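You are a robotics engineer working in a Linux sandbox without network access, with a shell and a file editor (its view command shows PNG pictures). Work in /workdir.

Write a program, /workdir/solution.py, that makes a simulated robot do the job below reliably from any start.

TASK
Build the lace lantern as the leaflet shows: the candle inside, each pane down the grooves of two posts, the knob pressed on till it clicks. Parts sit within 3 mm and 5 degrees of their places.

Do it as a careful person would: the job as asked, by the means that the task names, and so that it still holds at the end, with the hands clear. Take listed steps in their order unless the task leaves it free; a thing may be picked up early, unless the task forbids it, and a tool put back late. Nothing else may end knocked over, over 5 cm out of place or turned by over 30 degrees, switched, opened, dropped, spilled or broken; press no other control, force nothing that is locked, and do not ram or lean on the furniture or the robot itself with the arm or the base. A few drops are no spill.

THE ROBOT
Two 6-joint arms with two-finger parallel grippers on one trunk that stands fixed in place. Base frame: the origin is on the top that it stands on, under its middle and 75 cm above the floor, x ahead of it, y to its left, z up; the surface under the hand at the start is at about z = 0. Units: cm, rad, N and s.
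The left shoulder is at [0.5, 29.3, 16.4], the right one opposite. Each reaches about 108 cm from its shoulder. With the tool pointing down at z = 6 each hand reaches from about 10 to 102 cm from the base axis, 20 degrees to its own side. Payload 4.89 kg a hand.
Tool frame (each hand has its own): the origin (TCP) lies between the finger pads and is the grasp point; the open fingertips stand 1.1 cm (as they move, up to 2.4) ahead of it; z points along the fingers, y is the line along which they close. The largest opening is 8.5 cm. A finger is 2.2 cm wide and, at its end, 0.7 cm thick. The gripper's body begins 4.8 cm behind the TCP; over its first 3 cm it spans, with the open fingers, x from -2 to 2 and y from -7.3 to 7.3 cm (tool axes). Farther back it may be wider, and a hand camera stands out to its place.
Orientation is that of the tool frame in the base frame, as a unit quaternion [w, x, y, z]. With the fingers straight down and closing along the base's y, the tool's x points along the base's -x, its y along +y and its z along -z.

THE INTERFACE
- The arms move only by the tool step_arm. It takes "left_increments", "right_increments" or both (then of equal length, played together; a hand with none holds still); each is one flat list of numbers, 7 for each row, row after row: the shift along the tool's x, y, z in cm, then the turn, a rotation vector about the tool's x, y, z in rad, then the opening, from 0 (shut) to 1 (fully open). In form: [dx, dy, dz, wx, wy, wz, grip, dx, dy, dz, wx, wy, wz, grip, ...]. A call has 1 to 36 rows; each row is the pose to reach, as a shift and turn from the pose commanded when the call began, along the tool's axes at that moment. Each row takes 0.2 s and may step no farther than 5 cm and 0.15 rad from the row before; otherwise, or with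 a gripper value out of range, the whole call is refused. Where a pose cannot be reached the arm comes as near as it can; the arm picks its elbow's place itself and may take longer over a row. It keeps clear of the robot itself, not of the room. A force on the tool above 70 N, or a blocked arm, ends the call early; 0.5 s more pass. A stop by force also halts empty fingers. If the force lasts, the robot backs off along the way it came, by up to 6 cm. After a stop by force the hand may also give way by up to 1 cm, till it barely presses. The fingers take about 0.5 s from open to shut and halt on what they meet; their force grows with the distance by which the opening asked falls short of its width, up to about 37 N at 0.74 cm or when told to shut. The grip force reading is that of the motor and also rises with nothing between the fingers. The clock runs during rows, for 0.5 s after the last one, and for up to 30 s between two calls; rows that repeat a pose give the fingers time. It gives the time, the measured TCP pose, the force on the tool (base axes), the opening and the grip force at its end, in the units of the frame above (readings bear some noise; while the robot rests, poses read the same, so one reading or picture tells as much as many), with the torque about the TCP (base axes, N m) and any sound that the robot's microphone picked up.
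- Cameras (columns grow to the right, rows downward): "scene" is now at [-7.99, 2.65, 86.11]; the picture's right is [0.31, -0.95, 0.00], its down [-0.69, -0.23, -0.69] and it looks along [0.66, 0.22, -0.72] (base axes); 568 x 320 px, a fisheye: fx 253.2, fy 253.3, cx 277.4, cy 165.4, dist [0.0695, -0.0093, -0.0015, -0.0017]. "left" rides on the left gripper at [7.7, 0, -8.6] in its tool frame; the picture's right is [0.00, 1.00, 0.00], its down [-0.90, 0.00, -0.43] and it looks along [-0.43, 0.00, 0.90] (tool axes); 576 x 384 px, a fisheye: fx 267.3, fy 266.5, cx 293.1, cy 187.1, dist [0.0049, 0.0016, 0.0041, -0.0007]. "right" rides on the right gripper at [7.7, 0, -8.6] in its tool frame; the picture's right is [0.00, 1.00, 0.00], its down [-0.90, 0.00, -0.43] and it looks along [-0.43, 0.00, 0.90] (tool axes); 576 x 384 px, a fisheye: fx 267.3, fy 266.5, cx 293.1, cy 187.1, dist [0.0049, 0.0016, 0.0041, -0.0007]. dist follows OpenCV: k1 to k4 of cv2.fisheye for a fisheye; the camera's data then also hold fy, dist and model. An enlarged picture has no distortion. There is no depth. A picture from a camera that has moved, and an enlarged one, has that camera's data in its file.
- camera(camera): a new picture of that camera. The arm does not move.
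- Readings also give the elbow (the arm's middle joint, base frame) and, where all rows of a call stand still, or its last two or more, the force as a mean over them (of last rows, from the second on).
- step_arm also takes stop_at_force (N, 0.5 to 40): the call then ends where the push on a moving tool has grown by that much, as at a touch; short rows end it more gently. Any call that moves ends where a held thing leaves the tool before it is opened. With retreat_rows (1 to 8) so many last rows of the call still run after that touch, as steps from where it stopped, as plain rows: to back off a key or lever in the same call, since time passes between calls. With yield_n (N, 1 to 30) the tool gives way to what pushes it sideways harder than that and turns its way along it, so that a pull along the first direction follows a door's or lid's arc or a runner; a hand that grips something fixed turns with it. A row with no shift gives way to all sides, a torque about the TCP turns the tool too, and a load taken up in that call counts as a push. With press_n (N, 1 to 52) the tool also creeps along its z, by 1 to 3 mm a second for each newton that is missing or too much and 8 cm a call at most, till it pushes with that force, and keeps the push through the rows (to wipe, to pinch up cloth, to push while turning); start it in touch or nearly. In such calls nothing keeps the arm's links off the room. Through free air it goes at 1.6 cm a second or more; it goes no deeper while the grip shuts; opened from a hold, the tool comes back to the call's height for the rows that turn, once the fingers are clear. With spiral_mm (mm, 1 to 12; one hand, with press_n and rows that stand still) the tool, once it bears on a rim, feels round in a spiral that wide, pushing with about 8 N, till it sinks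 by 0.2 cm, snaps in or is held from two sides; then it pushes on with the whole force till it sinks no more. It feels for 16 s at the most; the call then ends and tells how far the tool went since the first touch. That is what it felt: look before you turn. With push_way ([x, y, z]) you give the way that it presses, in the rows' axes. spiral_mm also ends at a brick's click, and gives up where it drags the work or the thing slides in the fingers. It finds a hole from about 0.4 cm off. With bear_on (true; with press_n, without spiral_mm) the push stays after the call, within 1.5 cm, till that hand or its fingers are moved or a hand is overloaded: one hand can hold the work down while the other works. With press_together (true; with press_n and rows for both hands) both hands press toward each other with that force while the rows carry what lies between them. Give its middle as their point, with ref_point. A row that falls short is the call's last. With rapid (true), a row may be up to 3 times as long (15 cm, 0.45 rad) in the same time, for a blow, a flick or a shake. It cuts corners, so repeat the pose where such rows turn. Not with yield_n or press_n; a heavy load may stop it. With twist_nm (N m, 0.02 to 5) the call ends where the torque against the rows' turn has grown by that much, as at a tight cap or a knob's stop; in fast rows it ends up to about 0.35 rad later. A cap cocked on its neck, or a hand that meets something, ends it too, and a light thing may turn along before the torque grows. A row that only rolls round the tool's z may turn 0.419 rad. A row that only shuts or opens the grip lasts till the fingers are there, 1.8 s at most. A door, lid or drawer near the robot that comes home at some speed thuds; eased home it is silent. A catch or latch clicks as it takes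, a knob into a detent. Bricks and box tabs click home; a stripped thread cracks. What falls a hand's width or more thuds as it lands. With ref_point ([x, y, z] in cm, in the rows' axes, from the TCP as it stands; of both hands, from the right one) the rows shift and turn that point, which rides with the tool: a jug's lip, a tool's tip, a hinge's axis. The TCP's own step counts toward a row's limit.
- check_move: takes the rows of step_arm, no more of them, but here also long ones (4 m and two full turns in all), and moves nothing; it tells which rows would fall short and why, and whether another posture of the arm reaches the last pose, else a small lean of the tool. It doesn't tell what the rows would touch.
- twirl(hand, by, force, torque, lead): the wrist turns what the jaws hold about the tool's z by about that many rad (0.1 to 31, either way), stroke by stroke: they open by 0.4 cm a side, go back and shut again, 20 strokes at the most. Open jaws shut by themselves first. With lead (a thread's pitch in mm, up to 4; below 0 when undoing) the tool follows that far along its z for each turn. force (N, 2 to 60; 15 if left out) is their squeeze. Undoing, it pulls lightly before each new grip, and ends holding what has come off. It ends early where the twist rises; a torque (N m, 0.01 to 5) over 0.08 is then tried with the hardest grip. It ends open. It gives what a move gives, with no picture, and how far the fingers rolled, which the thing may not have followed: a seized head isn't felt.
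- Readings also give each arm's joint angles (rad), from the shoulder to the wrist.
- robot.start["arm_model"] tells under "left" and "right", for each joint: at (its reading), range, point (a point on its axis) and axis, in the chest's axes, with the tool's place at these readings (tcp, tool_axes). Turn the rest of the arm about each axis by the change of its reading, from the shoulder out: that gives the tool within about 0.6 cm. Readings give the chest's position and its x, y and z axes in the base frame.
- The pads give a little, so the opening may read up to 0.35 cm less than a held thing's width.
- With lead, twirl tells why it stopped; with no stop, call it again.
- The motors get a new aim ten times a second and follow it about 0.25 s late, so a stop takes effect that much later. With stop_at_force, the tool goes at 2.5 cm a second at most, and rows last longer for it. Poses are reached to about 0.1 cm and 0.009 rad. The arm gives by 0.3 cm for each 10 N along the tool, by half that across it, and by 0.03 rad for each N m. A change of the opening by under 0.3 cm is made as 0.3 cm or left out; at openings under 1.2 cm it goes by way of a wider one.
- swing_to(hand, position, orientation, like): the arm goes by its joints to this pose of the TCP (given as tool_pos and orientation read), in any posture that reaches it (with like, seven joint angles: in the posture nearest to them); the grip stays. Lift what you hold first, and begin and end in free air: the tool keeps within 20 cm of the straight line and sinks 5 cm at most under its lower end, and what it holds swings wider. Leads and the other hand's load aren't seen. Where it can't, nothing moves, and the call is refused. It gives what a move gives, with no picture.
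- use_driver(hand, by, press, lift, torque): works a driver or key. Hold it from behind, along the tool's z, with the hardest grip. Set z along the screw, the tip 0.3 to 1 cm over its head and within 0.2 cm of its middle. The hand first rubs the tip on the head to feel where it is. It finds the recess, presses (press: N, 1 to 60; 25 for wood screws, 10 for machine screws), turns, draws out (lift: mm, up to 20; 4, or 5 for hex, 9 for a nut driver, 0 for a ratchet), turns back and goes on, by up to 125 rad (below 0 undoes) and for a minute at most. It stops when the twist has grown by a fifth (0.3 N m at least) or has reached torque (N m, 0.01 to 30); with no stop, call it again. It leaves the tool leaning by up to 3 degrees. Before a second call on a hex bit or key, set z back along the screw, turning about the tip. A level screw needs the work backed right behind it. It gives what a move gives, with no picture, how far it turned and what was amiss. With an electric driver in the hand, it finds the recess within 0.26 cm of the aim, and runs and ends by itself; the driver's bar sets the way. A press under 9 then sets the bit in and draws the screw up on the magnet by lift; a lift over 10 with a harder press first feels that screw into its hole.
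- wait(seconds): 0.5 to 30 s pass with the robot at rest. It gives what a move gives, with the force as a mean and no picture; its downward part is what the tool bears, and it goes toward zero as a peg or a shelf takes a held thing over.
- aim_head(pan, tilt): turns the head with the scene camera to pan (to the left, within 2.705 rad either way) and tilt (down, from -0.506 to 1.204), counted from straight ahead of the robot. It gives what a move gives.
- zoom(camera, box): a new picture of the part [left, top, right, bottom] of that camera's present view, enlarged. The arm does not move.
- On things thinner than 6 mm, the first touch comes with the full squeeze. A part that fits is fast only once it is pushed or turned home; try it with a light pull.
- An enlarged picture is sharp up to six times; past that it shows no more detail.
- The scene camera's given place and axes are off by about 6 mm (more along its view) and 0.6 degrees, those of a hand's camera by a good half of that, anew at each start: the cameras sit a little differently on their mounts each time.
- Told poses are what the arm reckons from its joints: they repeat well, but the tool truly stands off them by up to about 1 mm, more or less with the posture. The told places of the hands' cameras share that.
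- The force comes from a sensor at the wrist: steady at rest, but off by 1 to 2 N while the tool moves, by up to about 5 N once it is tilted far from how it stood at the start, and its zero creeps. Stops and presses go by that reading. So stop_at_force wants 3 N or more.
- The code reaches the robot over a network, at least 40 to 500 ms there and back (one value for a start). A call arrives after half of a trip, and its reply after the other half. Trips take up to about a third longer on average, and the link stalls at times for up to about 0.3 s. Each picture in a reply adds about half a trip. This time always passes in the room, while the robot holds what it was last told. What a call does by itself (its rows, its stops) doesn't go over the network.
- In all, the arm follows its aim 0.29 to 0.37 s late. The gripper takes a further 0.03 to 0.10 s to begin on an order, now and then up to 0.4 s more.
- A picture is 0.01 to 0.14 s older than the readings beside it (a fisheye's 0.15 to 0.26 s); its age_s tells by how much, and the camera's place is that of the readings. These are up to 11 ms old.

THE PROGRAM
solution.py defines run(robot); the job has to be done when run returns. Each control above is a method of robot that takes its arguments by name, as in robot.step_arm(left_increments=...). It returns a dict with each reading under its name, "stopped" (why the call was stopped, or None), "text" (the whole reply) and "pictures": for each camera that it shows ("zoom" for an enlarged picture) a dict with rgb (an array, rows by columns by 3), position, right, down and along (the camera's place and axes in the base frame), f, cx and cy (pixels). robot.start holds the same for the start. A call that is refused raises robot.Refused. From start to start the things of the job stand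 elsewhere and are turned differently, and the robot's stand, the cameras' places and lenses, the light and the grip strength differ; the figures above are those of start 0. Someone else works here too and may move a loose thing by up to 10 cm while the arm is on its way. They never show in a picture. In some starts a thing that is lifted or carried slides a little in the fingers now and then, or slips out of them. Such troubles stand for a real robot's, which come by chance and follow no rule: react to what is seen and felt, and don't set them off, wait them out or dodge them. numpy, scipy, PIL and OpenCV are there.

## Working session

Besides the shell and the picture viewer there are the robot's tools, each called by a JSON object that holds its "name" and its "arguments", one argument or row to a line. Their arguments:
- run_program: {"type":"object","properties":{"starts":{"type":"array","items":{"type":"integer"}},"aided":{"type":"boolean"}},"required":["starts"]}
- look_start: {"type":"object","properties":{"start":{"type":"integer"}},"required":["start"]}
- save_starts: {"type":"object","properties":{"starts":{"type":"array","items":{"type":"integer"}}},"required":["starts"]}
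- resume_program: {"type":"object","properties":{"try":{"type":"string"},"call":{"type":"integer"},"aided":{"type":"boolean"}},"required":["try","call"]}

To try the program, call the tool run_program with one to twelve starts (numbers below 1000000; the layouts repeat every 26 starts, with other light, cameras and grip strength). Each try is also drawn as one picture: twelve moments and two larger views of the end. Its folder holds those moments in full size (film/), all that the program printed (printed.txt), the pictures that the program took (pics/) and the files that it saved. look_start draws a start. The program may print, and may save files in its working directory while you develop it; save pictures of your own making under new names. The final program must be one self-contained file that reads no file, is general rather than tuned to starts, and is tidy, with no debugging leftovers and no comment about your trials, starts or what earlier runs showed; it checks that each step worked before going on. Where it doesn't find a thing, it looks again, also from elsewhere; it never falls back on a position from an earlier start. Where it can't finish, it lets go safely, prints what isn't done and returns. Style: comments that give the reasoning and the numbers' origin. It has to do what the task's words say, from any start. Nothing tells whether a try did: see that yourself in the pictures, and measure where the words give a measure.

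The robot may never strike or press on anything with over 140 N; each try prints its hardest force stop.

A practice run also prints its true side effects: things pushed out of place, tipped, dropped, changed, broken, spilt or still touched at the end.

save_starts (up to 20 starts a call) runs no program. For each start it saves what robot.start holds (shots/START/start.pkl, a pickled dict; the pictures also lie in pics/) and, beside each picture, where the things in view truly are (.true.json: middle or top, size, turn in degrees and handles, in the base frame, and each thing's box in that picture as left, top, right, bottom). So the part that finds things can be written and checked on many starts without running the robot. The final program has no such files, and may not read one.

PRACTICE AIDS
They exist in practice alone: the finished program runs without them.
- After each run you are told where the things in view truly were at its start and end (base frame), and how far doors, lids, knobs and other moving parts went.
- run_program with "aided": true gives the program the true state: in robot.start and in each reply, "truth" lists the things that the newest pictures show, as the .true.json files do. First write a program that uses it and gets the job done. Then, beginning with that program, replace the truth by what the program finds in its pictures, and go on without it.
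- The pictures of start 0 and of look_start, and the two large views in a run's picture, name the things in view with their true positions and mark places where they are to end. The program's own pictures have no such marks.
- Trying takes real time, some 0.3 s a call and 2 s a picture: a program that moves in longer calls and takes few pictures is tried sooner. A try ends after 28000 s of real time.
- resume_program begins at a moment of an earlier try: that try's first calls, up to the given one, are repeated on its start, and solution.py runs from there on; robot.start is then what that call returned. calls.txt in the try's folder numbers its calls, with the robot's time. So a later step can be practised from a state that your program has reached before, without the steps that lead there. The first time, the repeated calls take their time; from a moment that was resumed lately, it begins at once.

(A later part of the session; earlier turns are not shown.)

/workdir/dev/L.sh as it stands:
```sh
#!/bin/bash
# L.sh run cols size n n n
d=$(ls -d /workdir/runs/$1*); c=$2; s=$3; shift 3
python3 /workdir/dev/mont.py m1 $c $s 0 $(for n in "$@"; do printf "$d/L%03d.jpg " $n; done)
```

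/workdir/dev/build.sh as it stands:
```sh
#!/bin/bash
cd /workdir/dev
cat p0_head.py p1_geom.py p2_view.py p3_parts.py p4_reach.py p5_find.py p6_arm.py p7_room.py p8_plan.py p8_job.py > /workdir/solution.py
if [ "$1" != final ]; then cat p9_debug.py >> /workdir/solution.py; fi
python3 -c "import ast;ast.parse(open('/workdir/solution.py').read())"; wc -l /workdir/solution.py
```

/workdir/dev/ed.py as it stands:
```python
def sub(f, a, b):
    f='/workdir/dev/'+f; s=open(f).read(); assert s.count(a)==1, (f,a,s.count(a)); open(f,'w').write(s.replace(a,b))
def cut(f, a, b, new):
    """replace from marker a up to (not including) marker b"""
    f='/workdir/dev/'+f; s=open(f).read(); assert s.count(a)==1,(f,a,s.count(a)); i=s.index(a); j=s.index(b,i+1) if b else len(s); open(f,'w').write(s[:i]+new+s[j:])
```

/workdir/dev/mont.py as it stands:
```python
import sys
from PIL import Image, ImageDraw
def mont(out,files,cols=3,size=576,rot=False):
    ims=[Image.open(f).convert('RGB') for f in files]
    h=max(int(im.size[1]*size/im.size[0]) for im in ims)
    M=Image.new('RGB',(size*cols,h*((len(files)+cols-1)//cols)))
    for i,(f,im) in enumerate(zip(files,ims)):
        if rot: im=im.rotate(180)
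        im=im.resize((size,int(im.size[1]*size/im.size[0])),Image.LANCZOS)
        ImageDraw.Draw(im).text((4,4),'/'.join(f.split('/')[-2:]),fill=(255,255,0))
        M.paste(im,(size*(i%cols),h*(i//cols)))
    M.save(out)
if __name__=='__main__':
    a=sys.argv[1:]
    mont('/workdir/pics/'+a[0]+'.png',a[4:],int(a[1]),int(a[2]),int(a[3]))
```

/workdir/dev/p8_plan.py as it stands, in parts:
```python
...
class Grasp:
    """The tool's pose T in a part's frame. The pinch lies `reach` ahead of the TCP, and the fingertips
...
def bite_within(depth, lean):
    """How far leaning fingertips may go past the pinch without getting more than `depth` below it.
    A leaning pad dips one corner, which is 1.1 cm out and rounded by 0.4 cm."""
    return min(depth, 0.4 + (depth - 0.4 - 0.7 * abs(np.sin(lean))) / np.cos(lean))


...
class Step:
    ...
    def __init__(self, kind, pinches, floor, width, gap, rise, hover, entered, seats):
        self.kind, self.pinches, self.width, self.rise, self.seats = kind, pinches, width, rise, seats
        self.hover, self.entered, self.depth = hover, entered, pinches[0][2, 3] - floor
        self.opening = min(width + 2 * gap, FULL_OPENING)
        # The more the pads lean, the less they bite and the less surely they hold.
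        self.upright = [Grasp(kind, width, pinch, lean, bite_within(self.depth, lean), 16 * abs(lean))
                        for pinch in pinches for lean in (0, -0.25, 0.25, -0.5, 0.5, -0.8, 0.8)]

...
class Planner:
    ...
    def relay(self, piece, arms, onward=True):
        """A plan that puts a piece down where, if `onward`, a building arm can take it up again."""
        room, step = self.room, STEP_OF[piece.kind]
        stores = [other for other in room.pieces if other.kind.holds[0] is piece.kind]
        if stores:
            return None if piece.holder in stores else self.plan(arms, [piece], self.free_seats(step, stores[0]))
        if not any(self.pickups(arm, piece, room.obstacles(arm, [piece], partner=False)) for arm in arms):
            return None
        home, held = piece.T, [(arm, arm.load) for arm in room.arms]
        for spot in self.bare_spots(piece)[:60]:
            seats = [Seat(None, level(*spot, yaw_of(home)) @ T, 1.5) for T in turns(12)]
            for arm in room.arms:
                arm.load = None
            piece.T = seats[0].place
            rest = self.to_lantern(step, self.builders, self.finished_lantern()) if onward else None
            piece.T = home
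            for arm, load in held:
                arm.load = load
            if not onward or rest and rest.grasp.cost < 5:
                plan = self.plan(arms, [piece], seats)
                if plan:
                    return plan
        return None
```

{"name": "run_program", "arguments": {
  "starts": [77,60,61,62,63,64,65,66,67,68,69,70]
}}

```text
start 77: the program ran to its end; ended at 490 s after 334 calls; force stops 0; side effects: none; picture: runs/028_start77/film.png
truly, at the start (base frame, cm): lantern base middle [23.4, -4.2, 1.1], turned -79.0 degrees; candle cup middle [-8.2, 20.3, 0.9], turned -53.0 degrees; flameless candle middle [16.5, 37.4, 3.2], turned -68.0 degrees; corner post middle [11.3, 20.2, 8.0], turned -90.0 degrees; lace pane middle [7.5, -12.3, 6.6], turned -108.0 degrees; corner post middle [17.3, 20.1, 8.0], turned 0.0 degrees; lace pane middle [11.6, -13.7, 6.6], turned -108.0 degrees; corner post middle [11.3, 14.2, 8.0], turned -90.0 degrees; lace pane middle [14.4, -18.8, 6.6], turned -108.0 degrees; corner post middle [17.3, 14.1, 8.0], turned 180.0 degrees; lace pane middle [19.0, -19.4, 6.6], turned -108.0 degrees; top frame middle [31.1, 16.6, 0.6], turned -79.0 degrees; lantern roof middle [33.4, -37.7, 3.5], turned 100.0 degrees; roof knob middle [42.4, -23.6, 1.6], turned 64.0 degrees; leaflet middle [54.1, 0.5, 13.3], turned -80.0 degrees
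truly, at the end (base frame, cm): lantern base middle [23.4, -4.2, 1.1], turned -79.0 degrees; candle cup middle [23.5, -4.2, 2.5], turned -12.0 degrees; flameless candle middle [23.5, -4.2, 5.6], turned -56.0 degrees; corner post middle [17.3, -0.1, 8.0], turned -79.0 degrees; lace pane middle [28.5, -3.3, 8.2], turned -79.0 degrees; corner post middle [19.3, -10.3, 8.0], turned 11.0 degrees; lace pane middle [18.4, -5.2, 8.2], turned -79.0 degrees; corner post middle [29.5, -8.4, 8.0], turned 101.0 degrees; lace pane middle [22.4, 0.9, 8.2], turned -169.0 degrees; corner post middle [27.5, 1.9, 8.0], turned -169.0 degrees; lace pane middle [24.4, -9.3, 8.2], turned -169.0 degrees; top frame middle [23.5, -4.3, 14.8], turned -79.0 degrees; lantern roof middle [23.5, -4.3, 18.1], turned -169.0 degrees; roof knob middle [23.5, -4.3, 22.2], turned 105.0 degrees; pane rack middle [12.7, -16.9, 1.5], turned -108.0 degrees; post board middle [14.3, 17.2, 1.1], turned -90.0 degrees
Trying again: the right arm stopped short (None).
The lantern is built, and the knob has clicked.
END real 451 cpu 53 pics 96

start 60: the program ran to its end; ended at 454 s after 326 calls; force stops 0; side effects: none; picture: runs/028_start60/film.png
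truly, at the start (base frame, cm): lantern base middle [19.6, -19.0, 1.1], turned 117.0 degrees; candle cup middle [26.4, 21.0, 0.9], turned 163.0 degrees; flameless candle middle [12.2, 9.7, 3.2], turned 70.0 degrees; corner post middle [25.0, 3.5, 8.0], turned -77.0 degrees; lace pane middle [29.2, -31.5, 6.6], turned -89.0 degrees; corner post middle [30.8, 4.8, 8.0], turned 13.0 degrees; lace pane middle [33.7, -31.4, 6.6], turned -89.0 degrees; corner post middle [26.3, -2.4, 8.0], turned -77.0 degrees; lace pane middle [38.2, -31.3, 6.6], turned -89.0 degrees; corner post middle [32.1, -1.1, 8.0], turned -167.0 degrees; lace pane middle [42.7, -31.3, 6.6], turned -89.0 degrees; top frame middle [41.7, 6.0, 0.6], turned -79.0 degrees; lantern roof middle [42.5, -52.4, 3.5], turned -82.0 degrees; roof knob middle [27.6, -41.9, 1.6], turned -76.0 degrees; post board middle [28.6, 1.2, 1.1], turned -77.0 degrees; leaflet middle [62.7, -13.5, 13.3], turned -84.0 degrees
truly, at the end (base frame, cm): lantern base middle [19.6, -19.0, 1.1], turned 117.0 degrees; candle cup middle [19.5, -19.0, 2.5], turned 130.0 degrees; flameless candle middle [19.5, -19.0, 5.6], turned 67.0 degrees; corner post middle [26.6, -21.3, 8.0], turned 117.0 degrees; lace pane middle [24.2, -16.7, 8.2], turned -63.0 degrees; corner post middle [17.3, -26.1, 8.0], turned 27.0 degrees; lace pane middle [14.9, -21.4, 8.2], turned -63.0 degrees; corner post middle [12.5, -16.8, 8.0], turned -63.0 degrees; lace pane middle [17.2, -14.4, 8.2], turned -153.0 degrees; corner post middle [21.8, -12.0, 8.0], turned -153.0 degrees; top frame middle [19.6, -19.0, 14.8], turned -153.0 degrees; lantern roof middle [19.5, -19.0, 18.1], turned -63.0 degrees; roof knob middle [19.5, -19.0, 22.2], turned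 -79.0 degrees; pane rack middle [35.9, -31.4, 1.5], turned -89.0 degrees; post board middle [28.5, 1.3, 1.1], turned -77.0 degrees
The lantern is built, and the knob has clicked.
END real 411 cpu 50 pics 94

start 61: the program ran to its end; ended at 559 s after 339 calls; force stops 0; side effects: none; picture: runs/028_start61/film.png
truly, at the start (base frame, cm): lantern base middle [30.5, -11.3, 1.1], turned -79.0 degrees; candle cup middle [25.9, 33.9, 0.9], turned -158.0 degrees; flameless candle middle [7.9, 27.5, 3.2], turned -157.0 degrees; corner post middle [15.1, 9.2, 8.0], turned -81.0 degrees; lace pane middle [24.0, -37.5, 6.6], turned -57.0 degrees; corner post middle [21.0, 10.1, 8.0], turned 9.0 degrees; lace pane middle [27.8, -35.1, 6.6], turned -57.0 degrees; corner post middle [16.0, 3.3, 8.0], turned -81.0 degrees; lace pane middle [31.5, -32.6, 6.6], turned -57.0 degrees; corner post middle [21.9, 4.2, 8.0], turned -171.0 degrees; lace pane middle [35.3, -30.2, 6.6], turned -57.0 degrees; top frame middle [39.4, 21.7, 0.6], turned 31.0 degrees; lantern roof middle [43.6, -42.5, 3.5], turned 70.0 degrees; roof knob middle [19.7, -48.0, 1.6], turned -13.0 degrees; leaflet middle [53.5, -8.8, 13.3], turned -88.0 degrees; pane rack middle [29.6, -33.9, 1.5], turned -57.0 degrees
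truly, at the end (base frame, cm): lantern base middle [30.5, -11.3, 1.1], turned -79.0 degrees; candle cup middle [30.5, -11.3, 2.5], turned -178.0 degrees; flameless candle middle [30.5, -11.2, 5.6], turned 154.0 degrees; corner post middle [36.6, -15.4, 8.0], turned 101.0 degrees; lace pane middle [31.5, -16.4, 8.2], turned 11.0 degrees; corner post middle [26.4, -17.4, 8.0], turned 11.0 degrees; lace pane middle [25.3, -12.3, 8.2], turned -79.0 degrees; corner post middle [24.4, -7.2, 8.0], turned -79.0 degrees; lace pane middle [35.6, -10.3, 8.2], turned -79.0 degrees; corner post middle [34.6, -5.2, 8.0], turned -169.0 degrees; lace pane middle [29.5, -6.2, 8.2], turned 11.0 degrees; top frame middle [30.5, -11.3, 14.8], turned 11.0 degrees; lantern roof middle [30.5, -11.3, 18.1], turned 101.0 degrees; roof knob middle [30.5, -11.3, 22.2], turned 88.0 degrees; leaflet middle [53.5, -8.8, 13.3], turned -88.0 degrees; post board middle [18.5, 6.7, 1.1], turned -81.0 degrees
The lantern is built, and the knob has clicked.
END real 450 cpu 53 pics 93

start 62: the program ran to its end; ended at 600 s after 326 calls; force stops 0; side effects: none; picture: runs/028_start62/film.png
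truly, at the start (base frame, cm): lantern base middle [30.5, -4.2, 1.1], turned -79.0 degrees; candle cup middle [19.0, 28.9, 0.9], turned -175.0 degrees; flameless candle middle [41.5, 34.0, 3.2], turned 111.0 degrees; corner post middle [12.2, 13.3, 8.0], turned -46.0 degrees; lace pane middle [17.1, -24.5, 6.6], turned -60.0 degrees; corner post middle [16.5, 17.5, 8.0], turned 44.0 degrees; lace pane middle [21.0, -22.3, 6.6], turned -60.0 degrees; corner post middle [16.4, 9.0, 8.0], turned -46.0 degrees; lace pane middle [24.9, -20.0, 6.6], turned -60.0 degrees; corner post middle [20.7, 13.2, 8.0], turned -136.0 degrees; lace pane middle [28.8, -17.7, 6.6], turned -60.0 degrees; top frame middle [38.2, 16.6, 0.6], turned -79.0 degrees; lantern roof middle [37.3, -42.4, 3.5], turned 120.0 degrees; roof knob middle [43.5, -22.1, 1.6], turned 140.0 degrees; leaflet middle [59.0, 4.8, 13.3], turned -84.0 degrees; pane rack middle [22.8, -21.3, 1.5], turned -60.0 degrees
truly, at the end (base frame, cm): lantern base middle [30.5, -4.2, 1.1], turned -79.0 degrees; candle cup middle [30.6, -4.2, 2.5], turned -165.0 degrees; flameless candle middle [30.6, -4.2, 5.6], turned 92.0 degrees; corner post middle [36.6, -8.3, 8.0], turned 101.0 degrees; lace pane middle [31.5, -9.4, 8.2], turned 11.0 degrees; corner post middle [26.4, -10.3, 8.0], turned 11.0 degrees; lace pane middle [29.5, 0.8, 8.2], turned 11.0 degrees; corner post middle [24.4, -0.1, 8.0], turned -79.0 degrees; lace pane middle [25.4, -5.2, 8.2], turned -79.0 degrees; corner post middle [34.7, 1.9, 8.0], turned -169.0 degrees; lace pane middle [35.6, -3.2, 8.2], turned -79.0 degrees; top frame middle [30.5, -4.2, 14.8], turned -79.0 degrees; lantern roof middle [30.5, -4.2, 18.1], turned -169.0 degrees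; roof knob middle [30.5, -4.2, 22.2], turned -179.0 degrees; pane rack middle [22.8, -21.3, 1.5], turned -60.0 degrees; leaflet middle [59.0, 4.8, 13.3], turned -84.0 degrees
The lantern is built, and the knob has clicked.
END real 469 cpu 52 pics 92

start 63: the program ran to its end; ended at 639 s after 359 calls; force stops 0; side effects: none; picture: runs/028_start63/film.png
truly, at the start (base frame, cm): lantern base middle [27.0, -7.8, 1.1], turned -79.0 degrees; candle cup middle [17.9, 34.8, 0.9], turned -159.0 degrees; flameless candle middle [43.3, 29.6, 3.2], turned -10.0 degrees; corner post middle [14.8, 16.6, 8.0], turned -90.0 degrees; lace pane middle [14.8, -24.7, 6.6], turned -102.0 degrees; corner post middle [20.8, 16.6, 8.0], turned 0.0 degrees; lace pane middle [19.2, -25.7, 6.6], turned -102.0 degrees; corner post middle [14.8, 10.6, 8.0], turned -90.0 degrees; lace pane middle [23.6, -26.7, 6.6], turned -102.0 degrees; corner post middle [20.8, 10.6, 8.0], turned 180.0 degrees; lace pane middle [28.0, -27.7, 6.6], turned -102.0 degrees; top frame middle [34.6, 13.1, 0.6], turned -79.0 degrees; lantern roof middle [38.7, -34.5, 3.5], turned -138.0 degrees; roof knob middle [25.6, -38.7, 1.6], turned 76.0 degrees; leaflet middle [57.1, -1.6, 13.3], turned -77.0 degrees; pane rack middle [21.2, -26.1, 1.5], turned -102.0 degrees
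truly, at the end (base frame, cm): lantern base middle [27.0, -7.8, 1.1], turned -79.0 degrees; candle cup middle [26.9, -7.7, 2.5], turned -173.0 degrees; flameless candle middle [26.9, -7.7, 5.6], turned -59.0 degrees; corner post middle [33.1, -11.9, 8.0], turned 101.0 degrees; lace pane middle [32.1, -6.8, 8.2], turned -79.0 degrees; corner post middle [22.9, -13.9, 8.0], turned 11.0 degrees; lace pane middle [21.9, -8.8, 8.2], turned -79.0 degrees; corner post middle [20.9, -3.7, 8.0], turned -79.0 degrees; lace pane middle [28.0, -12.9, 8.2], turned -169.0 degrees; corner post middle [31.1, -1.7, 8.0], turned -169.0 degrees; lace pane middle [26.0, -2.7, 8.2], turned -169.0 degrees; top frame middle [27.1, -7.8, 14.8], turned -79.0 degrees; lantern roof middle [27.1, -7.8, 18.1], turned -79.0 degrees; roof knob middle [27.1, -7.8, 22.2], turned 87.0 degrees; leaflet middle [57.1, -1.6, 13.3], turned -77.0 degrees; pane rack middle [21.3, -26.2, 1.5], turned -103.0 degrees
Trying again: the cup doesn't show in its place.
The lantern is built, and the knob has clicked.
END real 505 cpu 57 pics 101

start 64: the program ran to its end; ended at 446 s after 313 calls; force stops 0; side effects: none; picture: runs/028_start64/film.png
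truly, at the start (base frame, cm): lantern base middle [13.7, -10.7, 1.1], turned 41.0 degrees; candle cup middle [29.9, 30.0, 0.9], turned -146.0 degrees; flameless candle middle [7.1, 24.0, 3.2], turned -151.0 degrees; corner post middle [17.3, 10.4, 8.0], turned -68.0 degrees; lace pane middle [30.7, -28.7, 6.6], turned -42.0 degrees; corner post middle [22.9, 12.7, 8.0], turned 22.0 degrees; lace pane middle [33.7, -25.4, 6.6], turned -42.0 degrees; corner post middle [19.6, 4.9, 8.0], turned -68.0 degrees; lace pane middle [36.7, -22.0, 6.6], turned -42.0 degrees; corner post middle [25.1, 7.1, 8.0], turned -158.0 degrees; lace pane middle [39.7, -18.7, 6.6], turned -42.0 degrees; top frame middle [38.5, 2.0, 0.6], turned -77.0 degrees; lantern roof middle [41.4, -43.9, 3.5], turned -80.0 degrees; roof knob middle [49.6, -32.4, 1.6], turned -95.0 degrees; leaflet middle [60.3, -4.8, 13.3], turned -78.0 degrees; pane rack middle [35.2, -23.7, 1.5], turned -42.0 degrees
truly, at the end (base frame, cm): lantern base middle [13.7, -10.7, 1.1], turned 41.0 degrees; candle cup middle [13.7, -10.8, 2.5], turned 136.0 degrees; flameless candle middle [13.6, -10.9, 5.6], turned -170.0 degrees; corner post middle [6.3, -10.2, 8.0], turned -48.0 degrees; lace pane middle [9.8, -14.1, 8.2], turned -49.0 degrees; corner post middle [13.2, -18.1, 8.0], turned 42.0 degrees; lace pane middle [10.2, -6.8, 8.2], turned -139.0 degrees; corner post middle [21.0, -11.2, 8.0], turned 132.0 degrees; lace pane middle [17.1, -14.6, 8.2], turned -139.0 degrees; corner post middle [14.2, -3.4, 8.0], turned -139.0 degrees; lace pane middle [17.6, -7.3, 8.2], turned -49.0 degrees; top frame middle [13.7, -10.7, 14.8], turned -139.0 degrees; lantern roof middle [13.7, -10.8, 18.1], turned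 -138.0 degrees; roof knob middle [13.7, -10.8, 22.2], turned -113.0 degrees; post board middle [21.2, 8.7, 1.1], turned -68.0 degrees
The lantern is built, and the knob has clicked.
END real 408 cpu 48 pics 89

start 65: the program ran to its end; ended at 534 s after 328 calls; force stops 0; side effects: none; picture: runs/028_start65/film.png
truly, at the start (base frame, cm): lantern base middle [30.5, 2.8, 1.1], turned -79.0 degrees; candle cup middle [18.3, 32.6, 0.9], turned -80.0 degrees; flameless candle middle [49.4, 42.6, 3.2], turned 179.0 degrees; corner post middle [13.6, 18.9, 8.0], turned -98.0 degrees; lace pane middle [29.8, -24.8, 6.6], turned -48.0 degrees; corner post middle [19.5, 18.1, 8.0], turned -8.0 degrees; lace pane middle [33.1, -21.8, 6.6], turned -48.0 degrees; corner post middle [12.7, 13.0, 8.0], turned -98.0 degrees; lace pane middle [36.5, -18.8, 6.6], turned -48.0 degrees; corner post middle [18.7, 12.1, 8.0], turned 172.0 degrees; lace pane middle [39.8, -15.7, 6.6], turned -48.0 degrees; top frame middle [38.2, 23.7, 0.6], turned -79.0 degrees; lantern roof middle [23.2, -38.4, 3.5], turned -178.0 degrees; roof knob middle [35.4, -32.1, 1.6], turned -103.0 degrees; leaflet middle [58.1, 5.2, 13.3], turned -81.0 degrees; pane rack middle [34.8, -20.3, 1.5], turned -48.0 degrees
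truly, at the end (base frame, cm): lantern base middle [30.5, 2.8, 1.1], turned -79.0 degrees; candle cup middle [30.6, 2.8, 2.5], turned -99.0 degrees; flameless candle middle [30.5, 2.9, 5.6], turned 134.0 degrees; corner post middle [36.6, -1.3, 8.0], turned 101.0 degrees; corner post middle [26.4, -3.3, 8.0], turned 11.0 degrees; lace pane middle [31.5, -2.2, 8.2], turned 11.0 degrees; corner post middle [24.4, 6.9, 8.0], turned -79.0 degrees; lace pane middle [25.4, 1.8, 8.2], turned -79.0 degrees; top frame middle [30.5, 2.8, 14.8], turned -79.0 degrees; lantern roof middle [30.5, 2.8, 18.1], turned -169.0 degrees; roof knob middle [30.5, 2.8, 22.2], turned -93.0 degrees; leaflet middle [58.1, 5.2, 13.3], turned -81.0 degrees; post board middle [16.1, 15.6, 1.1], turned -98.0 degrees; pane rack middle [34.8, -20.2, 1.5], turned -48.0 degrees
The lantern is built, and the knob has clicked.
END real 443 cpu 52 pics 90

start 66: the program ran to its end; ended at 488 s after 318 calls; force stops 0; side effects: none; picture: runs/028_start66/film.png
truly, at the start (base frame, cm): lantern base middle [30.5, -11.3, 1.1], turned -79.0 degrees; candle cup middle [34.1, 30.9, 0.9], turned 179.0 degrees; flameless candle middle [9.2, 15.6, 3.2], turned 80.0 degrees; corner post middle [14.8, 8.4, 8.0], turned -83.0 degrees; lace pane middle [32.9, -26.6, 6.6], turned -95.0 degrees; corner post middle [20.8, 9.2, 8.0], turned 7.0 degrees; lace pane middle [37.4, -26.9, 6.6], turned -95.0 degrees; corner post middle [15.6, 2.5, 8.0], turned -83.0 degrees; lace pane middle [41.9, -27.3, 6.6], turned -95.0 degrees; corner post middle [21.5, 3.3, 8.0], turned -173.0 degrees; lace pane middle [46.4, -27.6, 6.6], turned -95.0 degrees; top frame middle [38.2, 9.6, 0.6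], turned -79.0 degrees; lantern roof middle [44.6, -47.1, 3.5], turned -134.0 degrees; roof knob middle [25.5, -35.4, 1.6], turned -151.0 degrees; leaflet middle [59.7, -1.7, 13.3], turned -73.0 degrees; pane rack middle [39.7, -27.1, 1.5], turned -95.0 degrees
truly, at the end (base frame, cm): lantern base middle [30.5, -11.3, 1.1], turned -79.0 degrees; candle cup middle [30.5, -11.3, 2.5], turned 160.0 degrees; corner post middle [24.4, -7.2, 8.0], turned -79.0 degrees; lace pane middle [31.6, -16.4, 8.2], turned 11.0 degrees; corner post middle [26.4, -17.4, 8.0], turned 11.0 degrees; lace pane middle [29.6, -6.2, 8.2], turned 11.0 degrees; corner post middle [36.6, -15.4, 8.0], turned 101.0 degrees; lace pane middle [35.6, -10.3, 8.2], turned -79.0 degrees; corner post middle [34.7, -5.2, 8.0], turned -169.0 degrees; lace pane middle [25.5, -12.2, 8.2], turned -79.0 degrees; top frame middle [30.5, -11.2, 14.8], turned -79.0 degrees; lantern roof middle [30.6, -11.3, 18.1], turned -79.0 degrees; roof knob middle [30.6, -11.3, 22.2], turned -110.0 degrees; leaflet middle [42.6, 90.9, 13.3], turned -79.0 degrees; leaflet middle [59.7, -1.7, 13.3], turned -73.0 degrees; pane rack middle [39.7, -27.1, 1.5], turned -95.0 degrees
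The lantern is built, and the knob has clicked.
END real 436 cpu 51 pics 90

start 67: the program ran to its end; ended at 478 s after 321 calls; force stops 0; side effects: none; picture: runs/028_start67/film.png
truly, at the start (base frame, cm): lantern base middle [16.1, -13.9, 1.1], turned -41.0 degrees; candle cup middle [14.5, 2.7, 0.9], turned -80.0 degrees; flameless candle middle [38.3, 38.5, 3.2], turned -74.0 degrees; corner post middle [17.5, 16.6, 8.0], turned -63.0 degrees; lace pane middle [30.6, -26.6, 6.6], turned -84.0 degrees; corner post middle [22.9, 19.4, 8.0], turned 27.0 degrees; lace pane middle [35.0, -26.2, 6.6], turned -84.0 degrees; corner post middle [20.3, 11.3, 8.0], turned -63.0 degrees; lace pane middle [39.5, -25.7, 6.6], turned -84.0 degrees; corner post middle [25.6, 14.0, 8.0], turned -153.0 degrees; lace pane middle [44.0, -25.3, 6.6], turned -84.0 degrees; top frame middle [38.2, 16.6, 0.6], turned -79.0 degrees; lantern roof middle [59.9, -40.3, 3.5], turned -47.0 degrees; roof knob middle [16.6, -38.3, 1.6], turned 9.0 degrees; leaflet middle [60.2, -0.8, 13.3], turned -81.0 degrees; pane rack middle [37.3, -26.0, 1.5], turned -84.0 degrees
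truly, at the end (base frame, cm): lantern base middle [16.1, -13.9, 1.1], turned -41.0 degrees; candle cup middle [16.1, -13.9, 2.5], turned -91.0 degrees; corner post middle [8.8, -14.5, 8.0], turned -41.0 degrees; lace pane middle [20.2, -17.3, 8.2], turned -131.0 degrees; corner post middle [16.7, -21.3, 8.0], turned 48.0 degrees; lace pane middle [19.6, -10.0, 8.2], turned -41.0 degrees; corner post middle [15.6, -6.6, 8.0], turned -131.0 degrees; lace pane middle [12.8, -17.9, 8.2], turned -41.0 degrees; corner post middle [23.5, -13.4, 8.0], turned 140.0 degrees; lace pane middle [12.2, -10.5, 8.2], turned -131.0 degrees; top frame middle [16.2, -14.0, 14.8], turned -131.0 degrees; lantern roof middle [16.3, -14.0, 18.1], turned -131.0 degrees; roof knob middle [16.3, -14.0, 22.2], turned 28.0 degrees; pane rack middle [37.3, -26.0, 1.5], turned -84.0 degrees
The lantern is built, and the knob has clicked.
END real 436 cpu 49 pics 91

start 68: the program ran to its end; ended at 606 s after 319 calls; force stops 0; side effects: none; picture: runs/028_start68/film.png
truly, at the start (base frame, cm): lantern base middle [30.5, -4.2, 1.1], turned -79.0 degrees; candle cup middle [23.6, 37.4, 0.9], turned 127.0 degrees; flameless candle middle [9.3, 6.1, 3.2], turned -159.0 degrees; corner post middle [18.6, 18.6, 8.0], turned -88.0 degrees; lace pane middle [28.9, -27.2, 6.6], turned -44.0 degrees; corner post middle [24.6, 18.8, 8.0], turned 2.0 degrees; lace pane middle [32.0, -24.0, 6.6], turned -44.0 degrees; corner post middle [18.9, 12.6, 8.0], turned -88.0 degrees; lace pane middle [35.2, -20.8, 6.6], turned -44.0 degrees; corner post middle [24.9, 12.8, 8.0], turned -178.0 degrees; lace pane middle [38.3, -17.5, 6.6], turned -44.0 degrees; top frame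 middle [38.2, 16.6, 0.6], turned -79.0 degrees; lantern roof middle [46.3, -33.5, 3.5], turned -128.0 degrees; roof knob middle [15.6, -11.8, 1.6], turned 140.0 degrees; leaflet middle [57.8, 6.1, 13.3], turned -88.0 degrees; pane rack middle [33.6, -22.4, 1.5], turned -44.0 degrees
truly, at the end (base frame, cm): lantern base middle [30.5, -4.2, 1.1], turned -79.0 degrees; candle cup middle [30.5, -4.3, 2.5], turned 49.0 degrees; flameless candle middle [30.6, -4.2, 5.6], turned -112.0 degrees; corner post middle [36.6, -8.4, 8.0], turned 101.0 degrees; lace pane middle [35.7, -3.3, 8.2], turned -79.0 degrees; corner post middle [26.4, -10.3, 8.0], turned 11.0 degrees; lace pane middle [31.6, -9.3, 8.2], turned 11.0 degrees; corner post middle [24.4, -0.1, 8.0], turned -80.0 degrees; lace pane middle [29.6, 0.8, 8.2], turned 11.0 degrees; corner post middle [34.6, 1.9, 8.0], turned -169.0 degrees; lace pane middle [25.5, -5.2, 8.2], turned -79.0 degrees; top frame middle [30.6, -4.3, 14.8], turned -79.0 degrees; lantern roof middle [30.6, -4.2, 18.1], turned -79.0 degrees; roof knob middle [30.6, -4.2, 22.2], turned 151.0 degrees; leaflet middle [57.8, 6.1, 13.3], turned -88.0 degrees; pane rack middle [33.6, -22.4, 1.5], turned -44.0 degrees
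The lantern is built, and the knob has clicked.
END real 476 cpu 52 pics 91

start 69: the program ran to its end; ended at 509 s after 322 calls; force stops 0; side effects: none; picture: runs/028_start69/film.png
truly, at the start (base frame, cm): lantern base middle [30.5, -11.3, 1.1], turned -79.0 degrees; candle cup middle [32.9, 32.1, 0.9], turned 149.0 degrees; flameless candle middle [26.4, 18.5, 3.2], turned 35.0 degrees; corner post middle [17.1, 11.5, 8.0], turned -106.0 degrees; lace pane middle [34.8, -32.0, 6.6], turned -75.0 degrees; corner post middle [22.9, 9.8, 8.0], turned -16.0 degrees; lace pane middle [39.2, -30.8, 6.6], turned -75.0 degrees; corner post middle [15.4, 5.7, 8.0], turned -106.0 degrees; lace pane middle [43.5, -29.7, 6.6], turned -75.0 degrees; corner post middle [21.2, 4.1, 8.0], turned 164.0 degrees; lace pane middle [47.9, -28.5, 6.6], turned -75.0 degrees; top frame middle [38.2, 9.6, 0.6], turned -79.0 degrees; lantern roof middle [44.9, -52.1, 3.5], turned 132.0 degrees; roof knob middle [23.3, -39.2, 1.6], turned 22.0 degrees; leaflet middle [59.6, -1.1, 13.3], turned -73.0 degrees; pane rack middle [41.3, -30.2, 1.5], turned -75.0 degrees
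truly, at the end (base frame, cm): lantern base middle [30.5, -11.3, 1.1], turned -79.0 degrees; candle cup middle [30.5, -11.3, 2.5], turned 99.0 degrees; flameless candle middle [30.4, -11.3, 5.6], turned 16.0 degrees; corner post middle [36.6, -15.4, 8.0], turned 101.0 degrees; lace pane middle [29.5, -6.3, 8.2], turned 11.0 degrees; corner post middle [26.4, -17.4, 8.0], turned 11.0 degrees; lace pane middle [35.6, -10.3, 8.2], turned -79.0 degrees; corner post middle [24.4, -7.2, 8.0], turned -79.0 degrees; lace pane middle [25.4, -12.3, 8.2], turned -79.0 degrees; corner post middle [34.6, -5.2, 8.0], turned -168.0 degrees; lace pane middle [31.6, -16.4, 8.2], turned -169.0 degrees; top frame middle [30.6, -11.3, 14.8], turned -79.0 degrees; lantern roof middle [30.6, -11.3, 18.1], turned -169.0 degrees; roof knob middle [30.6, -11.3, 22.2], turned 63.0 degrees; leaflet middle [59.6, -1.1, 13.3], turned -73.0 degrees; post board middle [19.1, 7.8, 1.1], turned -106.0 degrees
Trying again: the right arm can't take that way.
The lantern is built, and the knob has clicked.
END real 448 cpu 52 pics 89

start 70: the program ran to its end; ended at 542 s after 324 calls; force stops 0; side effects: none; picture: runs/028_start70/film.png
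truly, at the start (base frame, cm): lantern base middle [17.8, -10.5, 1.1], turned 25.0 degrees; candle cup middle [16.5, 27.7, 0.9], turned 19.0 degrees; flameless candle middle [2.8, 15.7, 3.2], turned -152.0 degrees; corner post middle [18.9, 16.5, 8.0], turned -66.0 degrees; lace pane middle [31.7, -22.3, 6.6], turned -62.0 degrees; corner post middle [24.4, 18.9, 8.0], turned 24.0 degrees; lace pane middle [35.6, -20.2, 6.6], turned -62.0 degrees; corner post middle [21.3, 11.0, 8.0], turned -66.0 degrees; lace pane middle [39.6, -18.1, 6.6], turned -62.0 degrees; corner post middle [26.8, 13.4, 8.0], turned -156.0 degrees; lace pane middle [43.6, -15.9, 6.6], turned -62.0 degrees; top frame middle [38.2, 16.6, 0.6], turned -79.0 degrees; lantern roof middle [53.8, -33.1, 3.5], turned 126.0 degrees; roof knob middle [21.9, -37.6, 1.6], turned 128.0 degrees; leaflet middle [61.0, 2.2, 13.3], turned -77.0 degrees; pane rack middle [37.6, -19.1, 1.5], turned -62.0 degrees
truly, at the end (base frame, cm): lantern base middle [17.8, -10.5, 1.1], turned 25.0 degrees; candle cup middle [17.7, -10.4, 2.5], turned 45.0 degrees; corner post middle [10.9, -8.0, 8.0], turned -66.0 degrees; lace pane middle [13.2, -12.7, 8.2], turned -65.0 degrees; corner post middle [15.3, -17.4, 8.0], turned 24.0 degrees; lace pane middle [22.5, -8.3, 8.2], turned -65.0 degrees; corner post middle [24.7, -13.0, 8.0], turned 115.0 degrees; lace pane middle [20.0, -15.2, 8.2], turned -155.0 degrees; corner post middle [20.3, -3.6, 8.0], turned -155.0 degrees; lace pane middle [15.7, -5.8, 8.2], turned -155.0 degrees; top frame middle [17.8, -10.5, 14.8], turned -155.0 degrees; lantern roof middle [17.9, -10.5, 18.1], turned -155.0 degrees; roof knob middle [17.9, -10.5, 22.2], turned -177.0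 degrees; pane rack middle [37.7, -19.1, 1.5], turned -62.0 degrees
The lantern is built, and the knob has clicked.
END real 453 cpu 50 pics 90
```

```bash
cd /workdir/runs; grep -B6 -A6 "Trying" 028_start77/log.txt | cut -c1-260; echo; grep -B4 -A12 "Trying" 028_start63/log.txt | cut -c1-200; echo; grep -B4 -A3 "Trying" 028_start69/log.txt | cut -c1-400; grep -h "confirm" 028*/log.txt | awk '{k=$4; n[k]++; s[k]+=$6; c[k]+=$9; if(!(k in m)||$6<m[k])m[k]=$6; if(!(k in mc)||$9<mc[k])mc[k]=$9} END{for(k in n)print k,n[k],s[k]/n[k],m[k],c[k]/n[k],mc[k]}'; grep -h "confirm cup" 028*/log.txt | awk '{print $9}' | tr '\n' ' '
```

```text
  73.4 c64    confirm cup fit 0.79 True col 0.65
  73.4 c64 STATE candle
  73.4 c64 fetch candle right [16.77 37.30 3.75 yaw -30.0 tilt 28.6]
  85.9 c71   anding#31 p38 candlex1 fit 0.70 col 0.71 d [-0.02 -0.04  0.16] [0. 0. 0.] -> [16.44 37.44 0.16 yaw 0.0 tilt 0.0]
  87.8 c74   anding#32 p39 candlex1 fit 0.58 col 0.64 d [-0.18  0.11  0.12] [0. 0. 0.] -> [16.26 37.54 0.12 yaw 0.0 tilt 0.0]
  94.4 c78   EXTRA {'right hand out of reach, approached as far as the arm can': "row 2 (row 2: the arm would meet the robot's body; short by 0.8 cm and 0.0 rad)"}
  94.4 c78 Trying again: the right arm stopped short (None).
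  94.4 c78 STATE candle
  94.4 c78 deliver candle right to base width 3.81 [23.79 -4.36 6.15 yaw -19.0 tilt 28.6]
  98.5 c81   e_held#33 p40 candlex1 fit 0.58 col 0.31 d [-0.09 -0.01 -0.2 ] [ 1.  6. -1.] -> [23.54 -4.24 7.74 yaw 10.9 tilt 0.5]
  98.5 c81   low_up#34 p40 basex2 fit 0.70 col 0.82 d [-0.04  0.03  0.  ] [0. 0. 3.] -> [23.41 -4.22 0.00 yaw 11.1 tilt 0.0]
 102.1 c84   e_held#35 p41 candlex1 fit 0.60 col 0.26 d [ 0.02  0.   -0.01] [ 2. -1. -1.] -> [23.44 -4.20 4.55 yaw 10.9 tilt 0.4]
 102.1 c84   low_up#36 p41 basex2 fit 0.66 col 0.82 d [-0.01  0.02  0.  ] [ 0.  0. -0.] -> [23.39 -4.21 0.00 yaw 11.1 tilt 0.0]

  71.0 c52    pushed proud 0.13 force [-0.1  1.4 -0.2]
  74.6 c55   low_up#26 p31 basex2 fit 0.64 col 0.53 d [ 0.03 -0.01  0.  ] [ 0.  0. -1.] -> [27.05 -7.84 0.00 yaw 10.9 tilt 0.0]
  74.6 c55   low_up#27 p31 cupx1 fit 0.28 col 0.71 d [ 0.08 -0.12  0.04] [ 1. -9. -0.] -> [27.14 -7.95 1.69 yaw -19.1 tilt 0.5]
  74.6 c55    confirm cup fit 0.28 True col 0.68
  74.6 c55 Trying again: the cup doesn't show in its place.
  79.2 c59   low_up#28 p32 basex2 fit 0.68 col 0.80 d [-0.05 -0.03  0.  ] [0. 0. 0.] -> [27.00 -7.87 0.00 yaw 10.9 tilt 0.0]
  79.2 c59   low_up#29 p32 cupx1 fit 0.34 col 0.79 d [ 0.   -0.01  0.07] [-21. -26.  -0.] -> [27.03 -7.90 1.72 yaw -19.0 tilt 1.9]
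  79.2 c59    confirm cup fit 0.34 True col 0.82
  79.2 c61    seek cup close 1 fit 0.00 [27.61 -8.24 3.95 yaw 150.5 tilt 20.7] False
  85.0 c65    seek cup close 2 fit 0.75 [26.96 -8.05 2.31 yaw 87.9 tilt 6.5] [27.37 -8.17 1.94 yaw -92.2 tilt 9.9]
  85.0 c65 SOUGHT cup [27.37 -8.17 1.94 yaw -53.8 tilt 9.9] true tilt 10 middle [27.29 -8.05  2.78] looks 4
  85.0 c65   sought#30
  85.0 c65   sought#31
  85.0 c66   low_up#32 p37 basex2 fit 0.68 col 0.84 d [0.02 0.18 0.  ] [0. 0. 1.] -> [26.99 -7.69 0.00 yaw 11.0 tilt 0.0]
  85.0 c66   low_up#33 p37 cupx1 fit 0.56 col 0.94 d [ 0.19 -0.25  0.04] [-11. -12.   0.] -> [27.19 -7.95 1.69 yaw -49.0 tilt 1.0]
  85.0 c66    confirm cup fit 0.56 False col 0.94
  85.0 c66 STATE cup

  13.9 c28    try knob right fit 0.66 plain True at [ 23.22 -39.18]
  13.9 c28 STATE cup
  13.9 c28 fetch cup right [32.87 32.22 2.76 yaw -120.0 tilt 0.0]
  27.8 c31   CHECK right hand would fall short: row 7, 8, 9, 10, 11, 12, 13, 14, 15, 16, 17, 18, 19, 20, 21, 22, 23, 24, 25, 26, 27 (row 7: the arm would meet the other arm; short by 0.4 cm and 0.017 rad; another posture of the arm reaches the last pose)
  27.8 c31 Trying again: the right arm can't take that way.
  27.8 c31 STATE cup
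  27.8 c31 fetch cup left [32.87 32.22 2.76 yaw -150.0 tilt 0.0]
  32.2 c34   anding#20 p26 cupx1 fit 0.77 col 0.94 d [-0.01 -0.08  0.02] [0. 0. 0.] -> [32.86 32.14 0.02 yaw 0.0 tilt 0.0]
frame 12 0.725 0.66 0.92 0.92
candle 12 0.689167 0.59 0.0308333 -0.06
cup 15 0.63 0.28 0.869333 0.65
roof 12 0.720833 0.66 0.830833 0.62
post 48 0.701875 0.57 0.761458 0.20
pane 48 0.756875 0.49 0.83 0.83
0.94 0.94 0.94 0.68 0.82 0.94 0.88 0.89 0.88 0.94 0.88 0.94 0.94 0.78 0.65 
```

```bash
cd /workdir/runs; grep -B14 "Trying" 028_start63/log.txt | cut -c1-200; grep mount 028_start63/log.txt; grep -h "touched" 028*/log.txt | awk '{k=$4; n[k]++; if($6>0.25)b[k]++} END{for(k in n)print k,n[k],b[k]}'; grep -H "touched" 028*/log.txt | awk '$7>0.25 && $5!="knob"' | cut -c1-150; grep -h mount 028*/log.txt | awk '{print $NF}' | sort | tr '\n' ' '
```

```text
  30.9 c31 STATE cup
  30.9 c31 fetch cup right [18.57 34.50 2.89 yaw -30.0 tilt 28.6]
  43.2 c36   anding#20 p27 cupx1 fit 0.67 col 0.94 d [ 0.06 -0.08 -0.02] [0. 0. 0.] -> [17.92 34.82 -0.02 yaw 0.0 tilt 0.0]
  46.1 c39   anding#21 p28 cupx1 fit 0.66 col 0.91 d [ 0.02 -0.03 -0.02] [0. 0. 0.] -> [17.94 34.80 -0.02 yaw 0.0 tilt 0.0]
  54.8 c43 deliver cup right to base width 4.77 [27.44 -8.34 4.54 yaw -49.0 tilt 28.6]
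  59.5 c46   e_held#22 p29 cupx1 fit 0.60 col 0.65 d [-0.04 -0.01  0.02] [-0.  1.  0.] -> [26.88 -7.71 6.26 yaw -18.7 tilt 0.4]
  59.5 c46   low_up#23 p29 basex1 fit 0.81 col 0.61 d [ 0.12 -0.13  0.  ] [ 0.  0. -1.] -> [27.05 -7.84 0.00 yaw 11.0 tilt 0.0]
  64.2 c49   e_held#24 p30 cupx1 fit 0.59 col 0.60 d [-0.23  0.01  0.51] [ 1. 42. -1.] -> [26.75 -7.56 2.88 yaw -19.3 tilt 2.7]
  64.2 c49   low_up#25 p30 basex1 fit 0.76 col 0.49 d [-0.04  0.01  0.  ] [0. 0. 0.] -> [27.01 -7.83 0.00 yaw 11.0 tilt 0.0]
  69.3 c51    touched cup proud 0.22 aside (0, 0) force [-0.1  1.7 -0.8]
  71.0 c52    pushed proud 0.13 force [-0.1  1.4 -0.2]
  74.6 c55   low_up#26 p31 basex2 fit 0.64 col 0.53 d [ 0.03 -0.01  0.  ] [ 0.  0. -1.] -> [27.05 -7.84 0.00 yaw 10.9 tilt 0.0]
  74.6 c55   low_up#27 p31 cupx1 fit 0.28 col 0.71 d [ 0.08 -0.12  0.04] [ 1. -9. -0.] -> [27.14 -7.95 1.69 yaw -19.1 tilt 0.5]
  74.6 c55    confirm cup fit 0.28 True col 0.68
  74.6 c55 Trying again: the cup doesn't show in its place.
   0.0 c3 mount left [ 0.34 -0.2  -0.35] [-2.82 -1.51 -1.91] trust 0.79
   0.0 c6 mount right [-0.04 -0.1   0.84] [-1.92 -3.65 -1.78] trust 0.76
frame 12 
candle 12 
knob 12 10
cup 13 
roof 12 
post 48 
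pane 48 
0.76 0.78 0.79 0.80 0.80 0.81 0.81 0.81 0.82 0.82 0.83 0.83 0.83 0.84 0.84 0.85 0.85 0.85 0.86 0.86 0.86 0.87 0.88 0.89 
```

```bash
cd /workdir/dev; ./L.sh 028_start63 3 500 22 23 24 25 27 29
```

```text
(no output)
```

View /workdir/pics/m1.png

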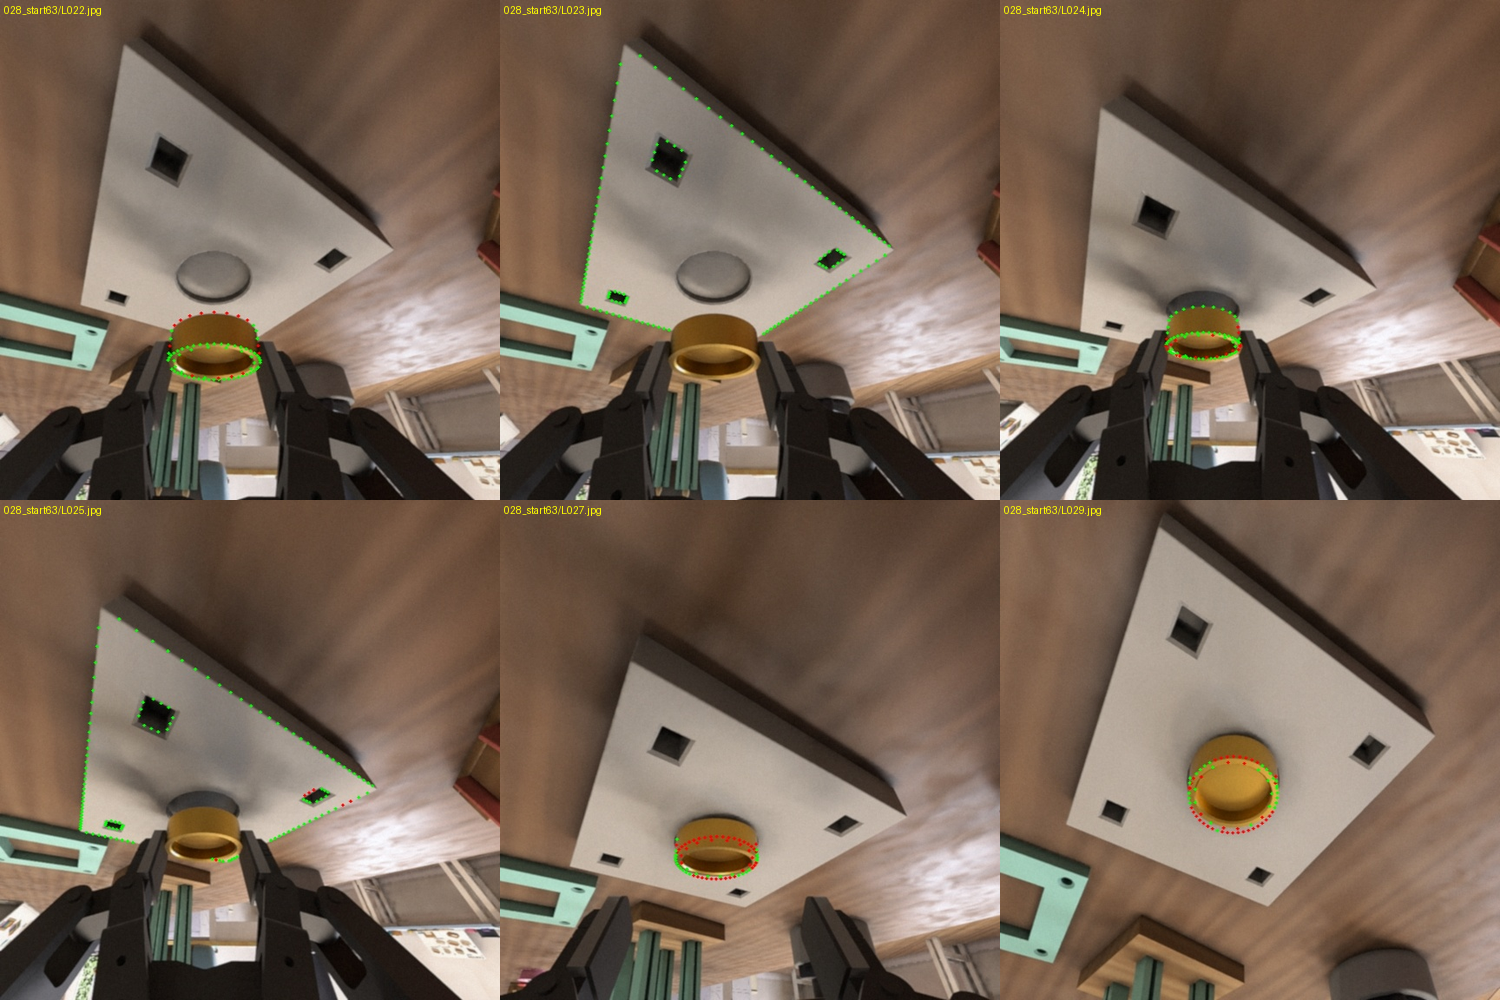

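```bash
cd /workdir/dev; cat > e1.py <<'E'
from ed import *
sub('p8_plan.py','''        # The more the pads lean, the less they bite and the less surely they hold.
        self.upright = [Grasp(kind, width, pinch, lean, bite_within(self.depth, lean), 16 * abs(lean))
''','''        # The more the pads lean, the less surely they hold; leaning below 0, the camera also gets a grazing view.
        self.upright = [Grasp(kind, width, pinch, lean, bite_within(self.depth, lean), max(16 * lean, -24 * lean))
''')
sub('p8_plan.py','rest.grasp.cost < 5','abs(rest.grasp.lean) < 0.3')
E
python3 e1.py; ./build.sh
```

```text
2515 /workdir/solution.py
```

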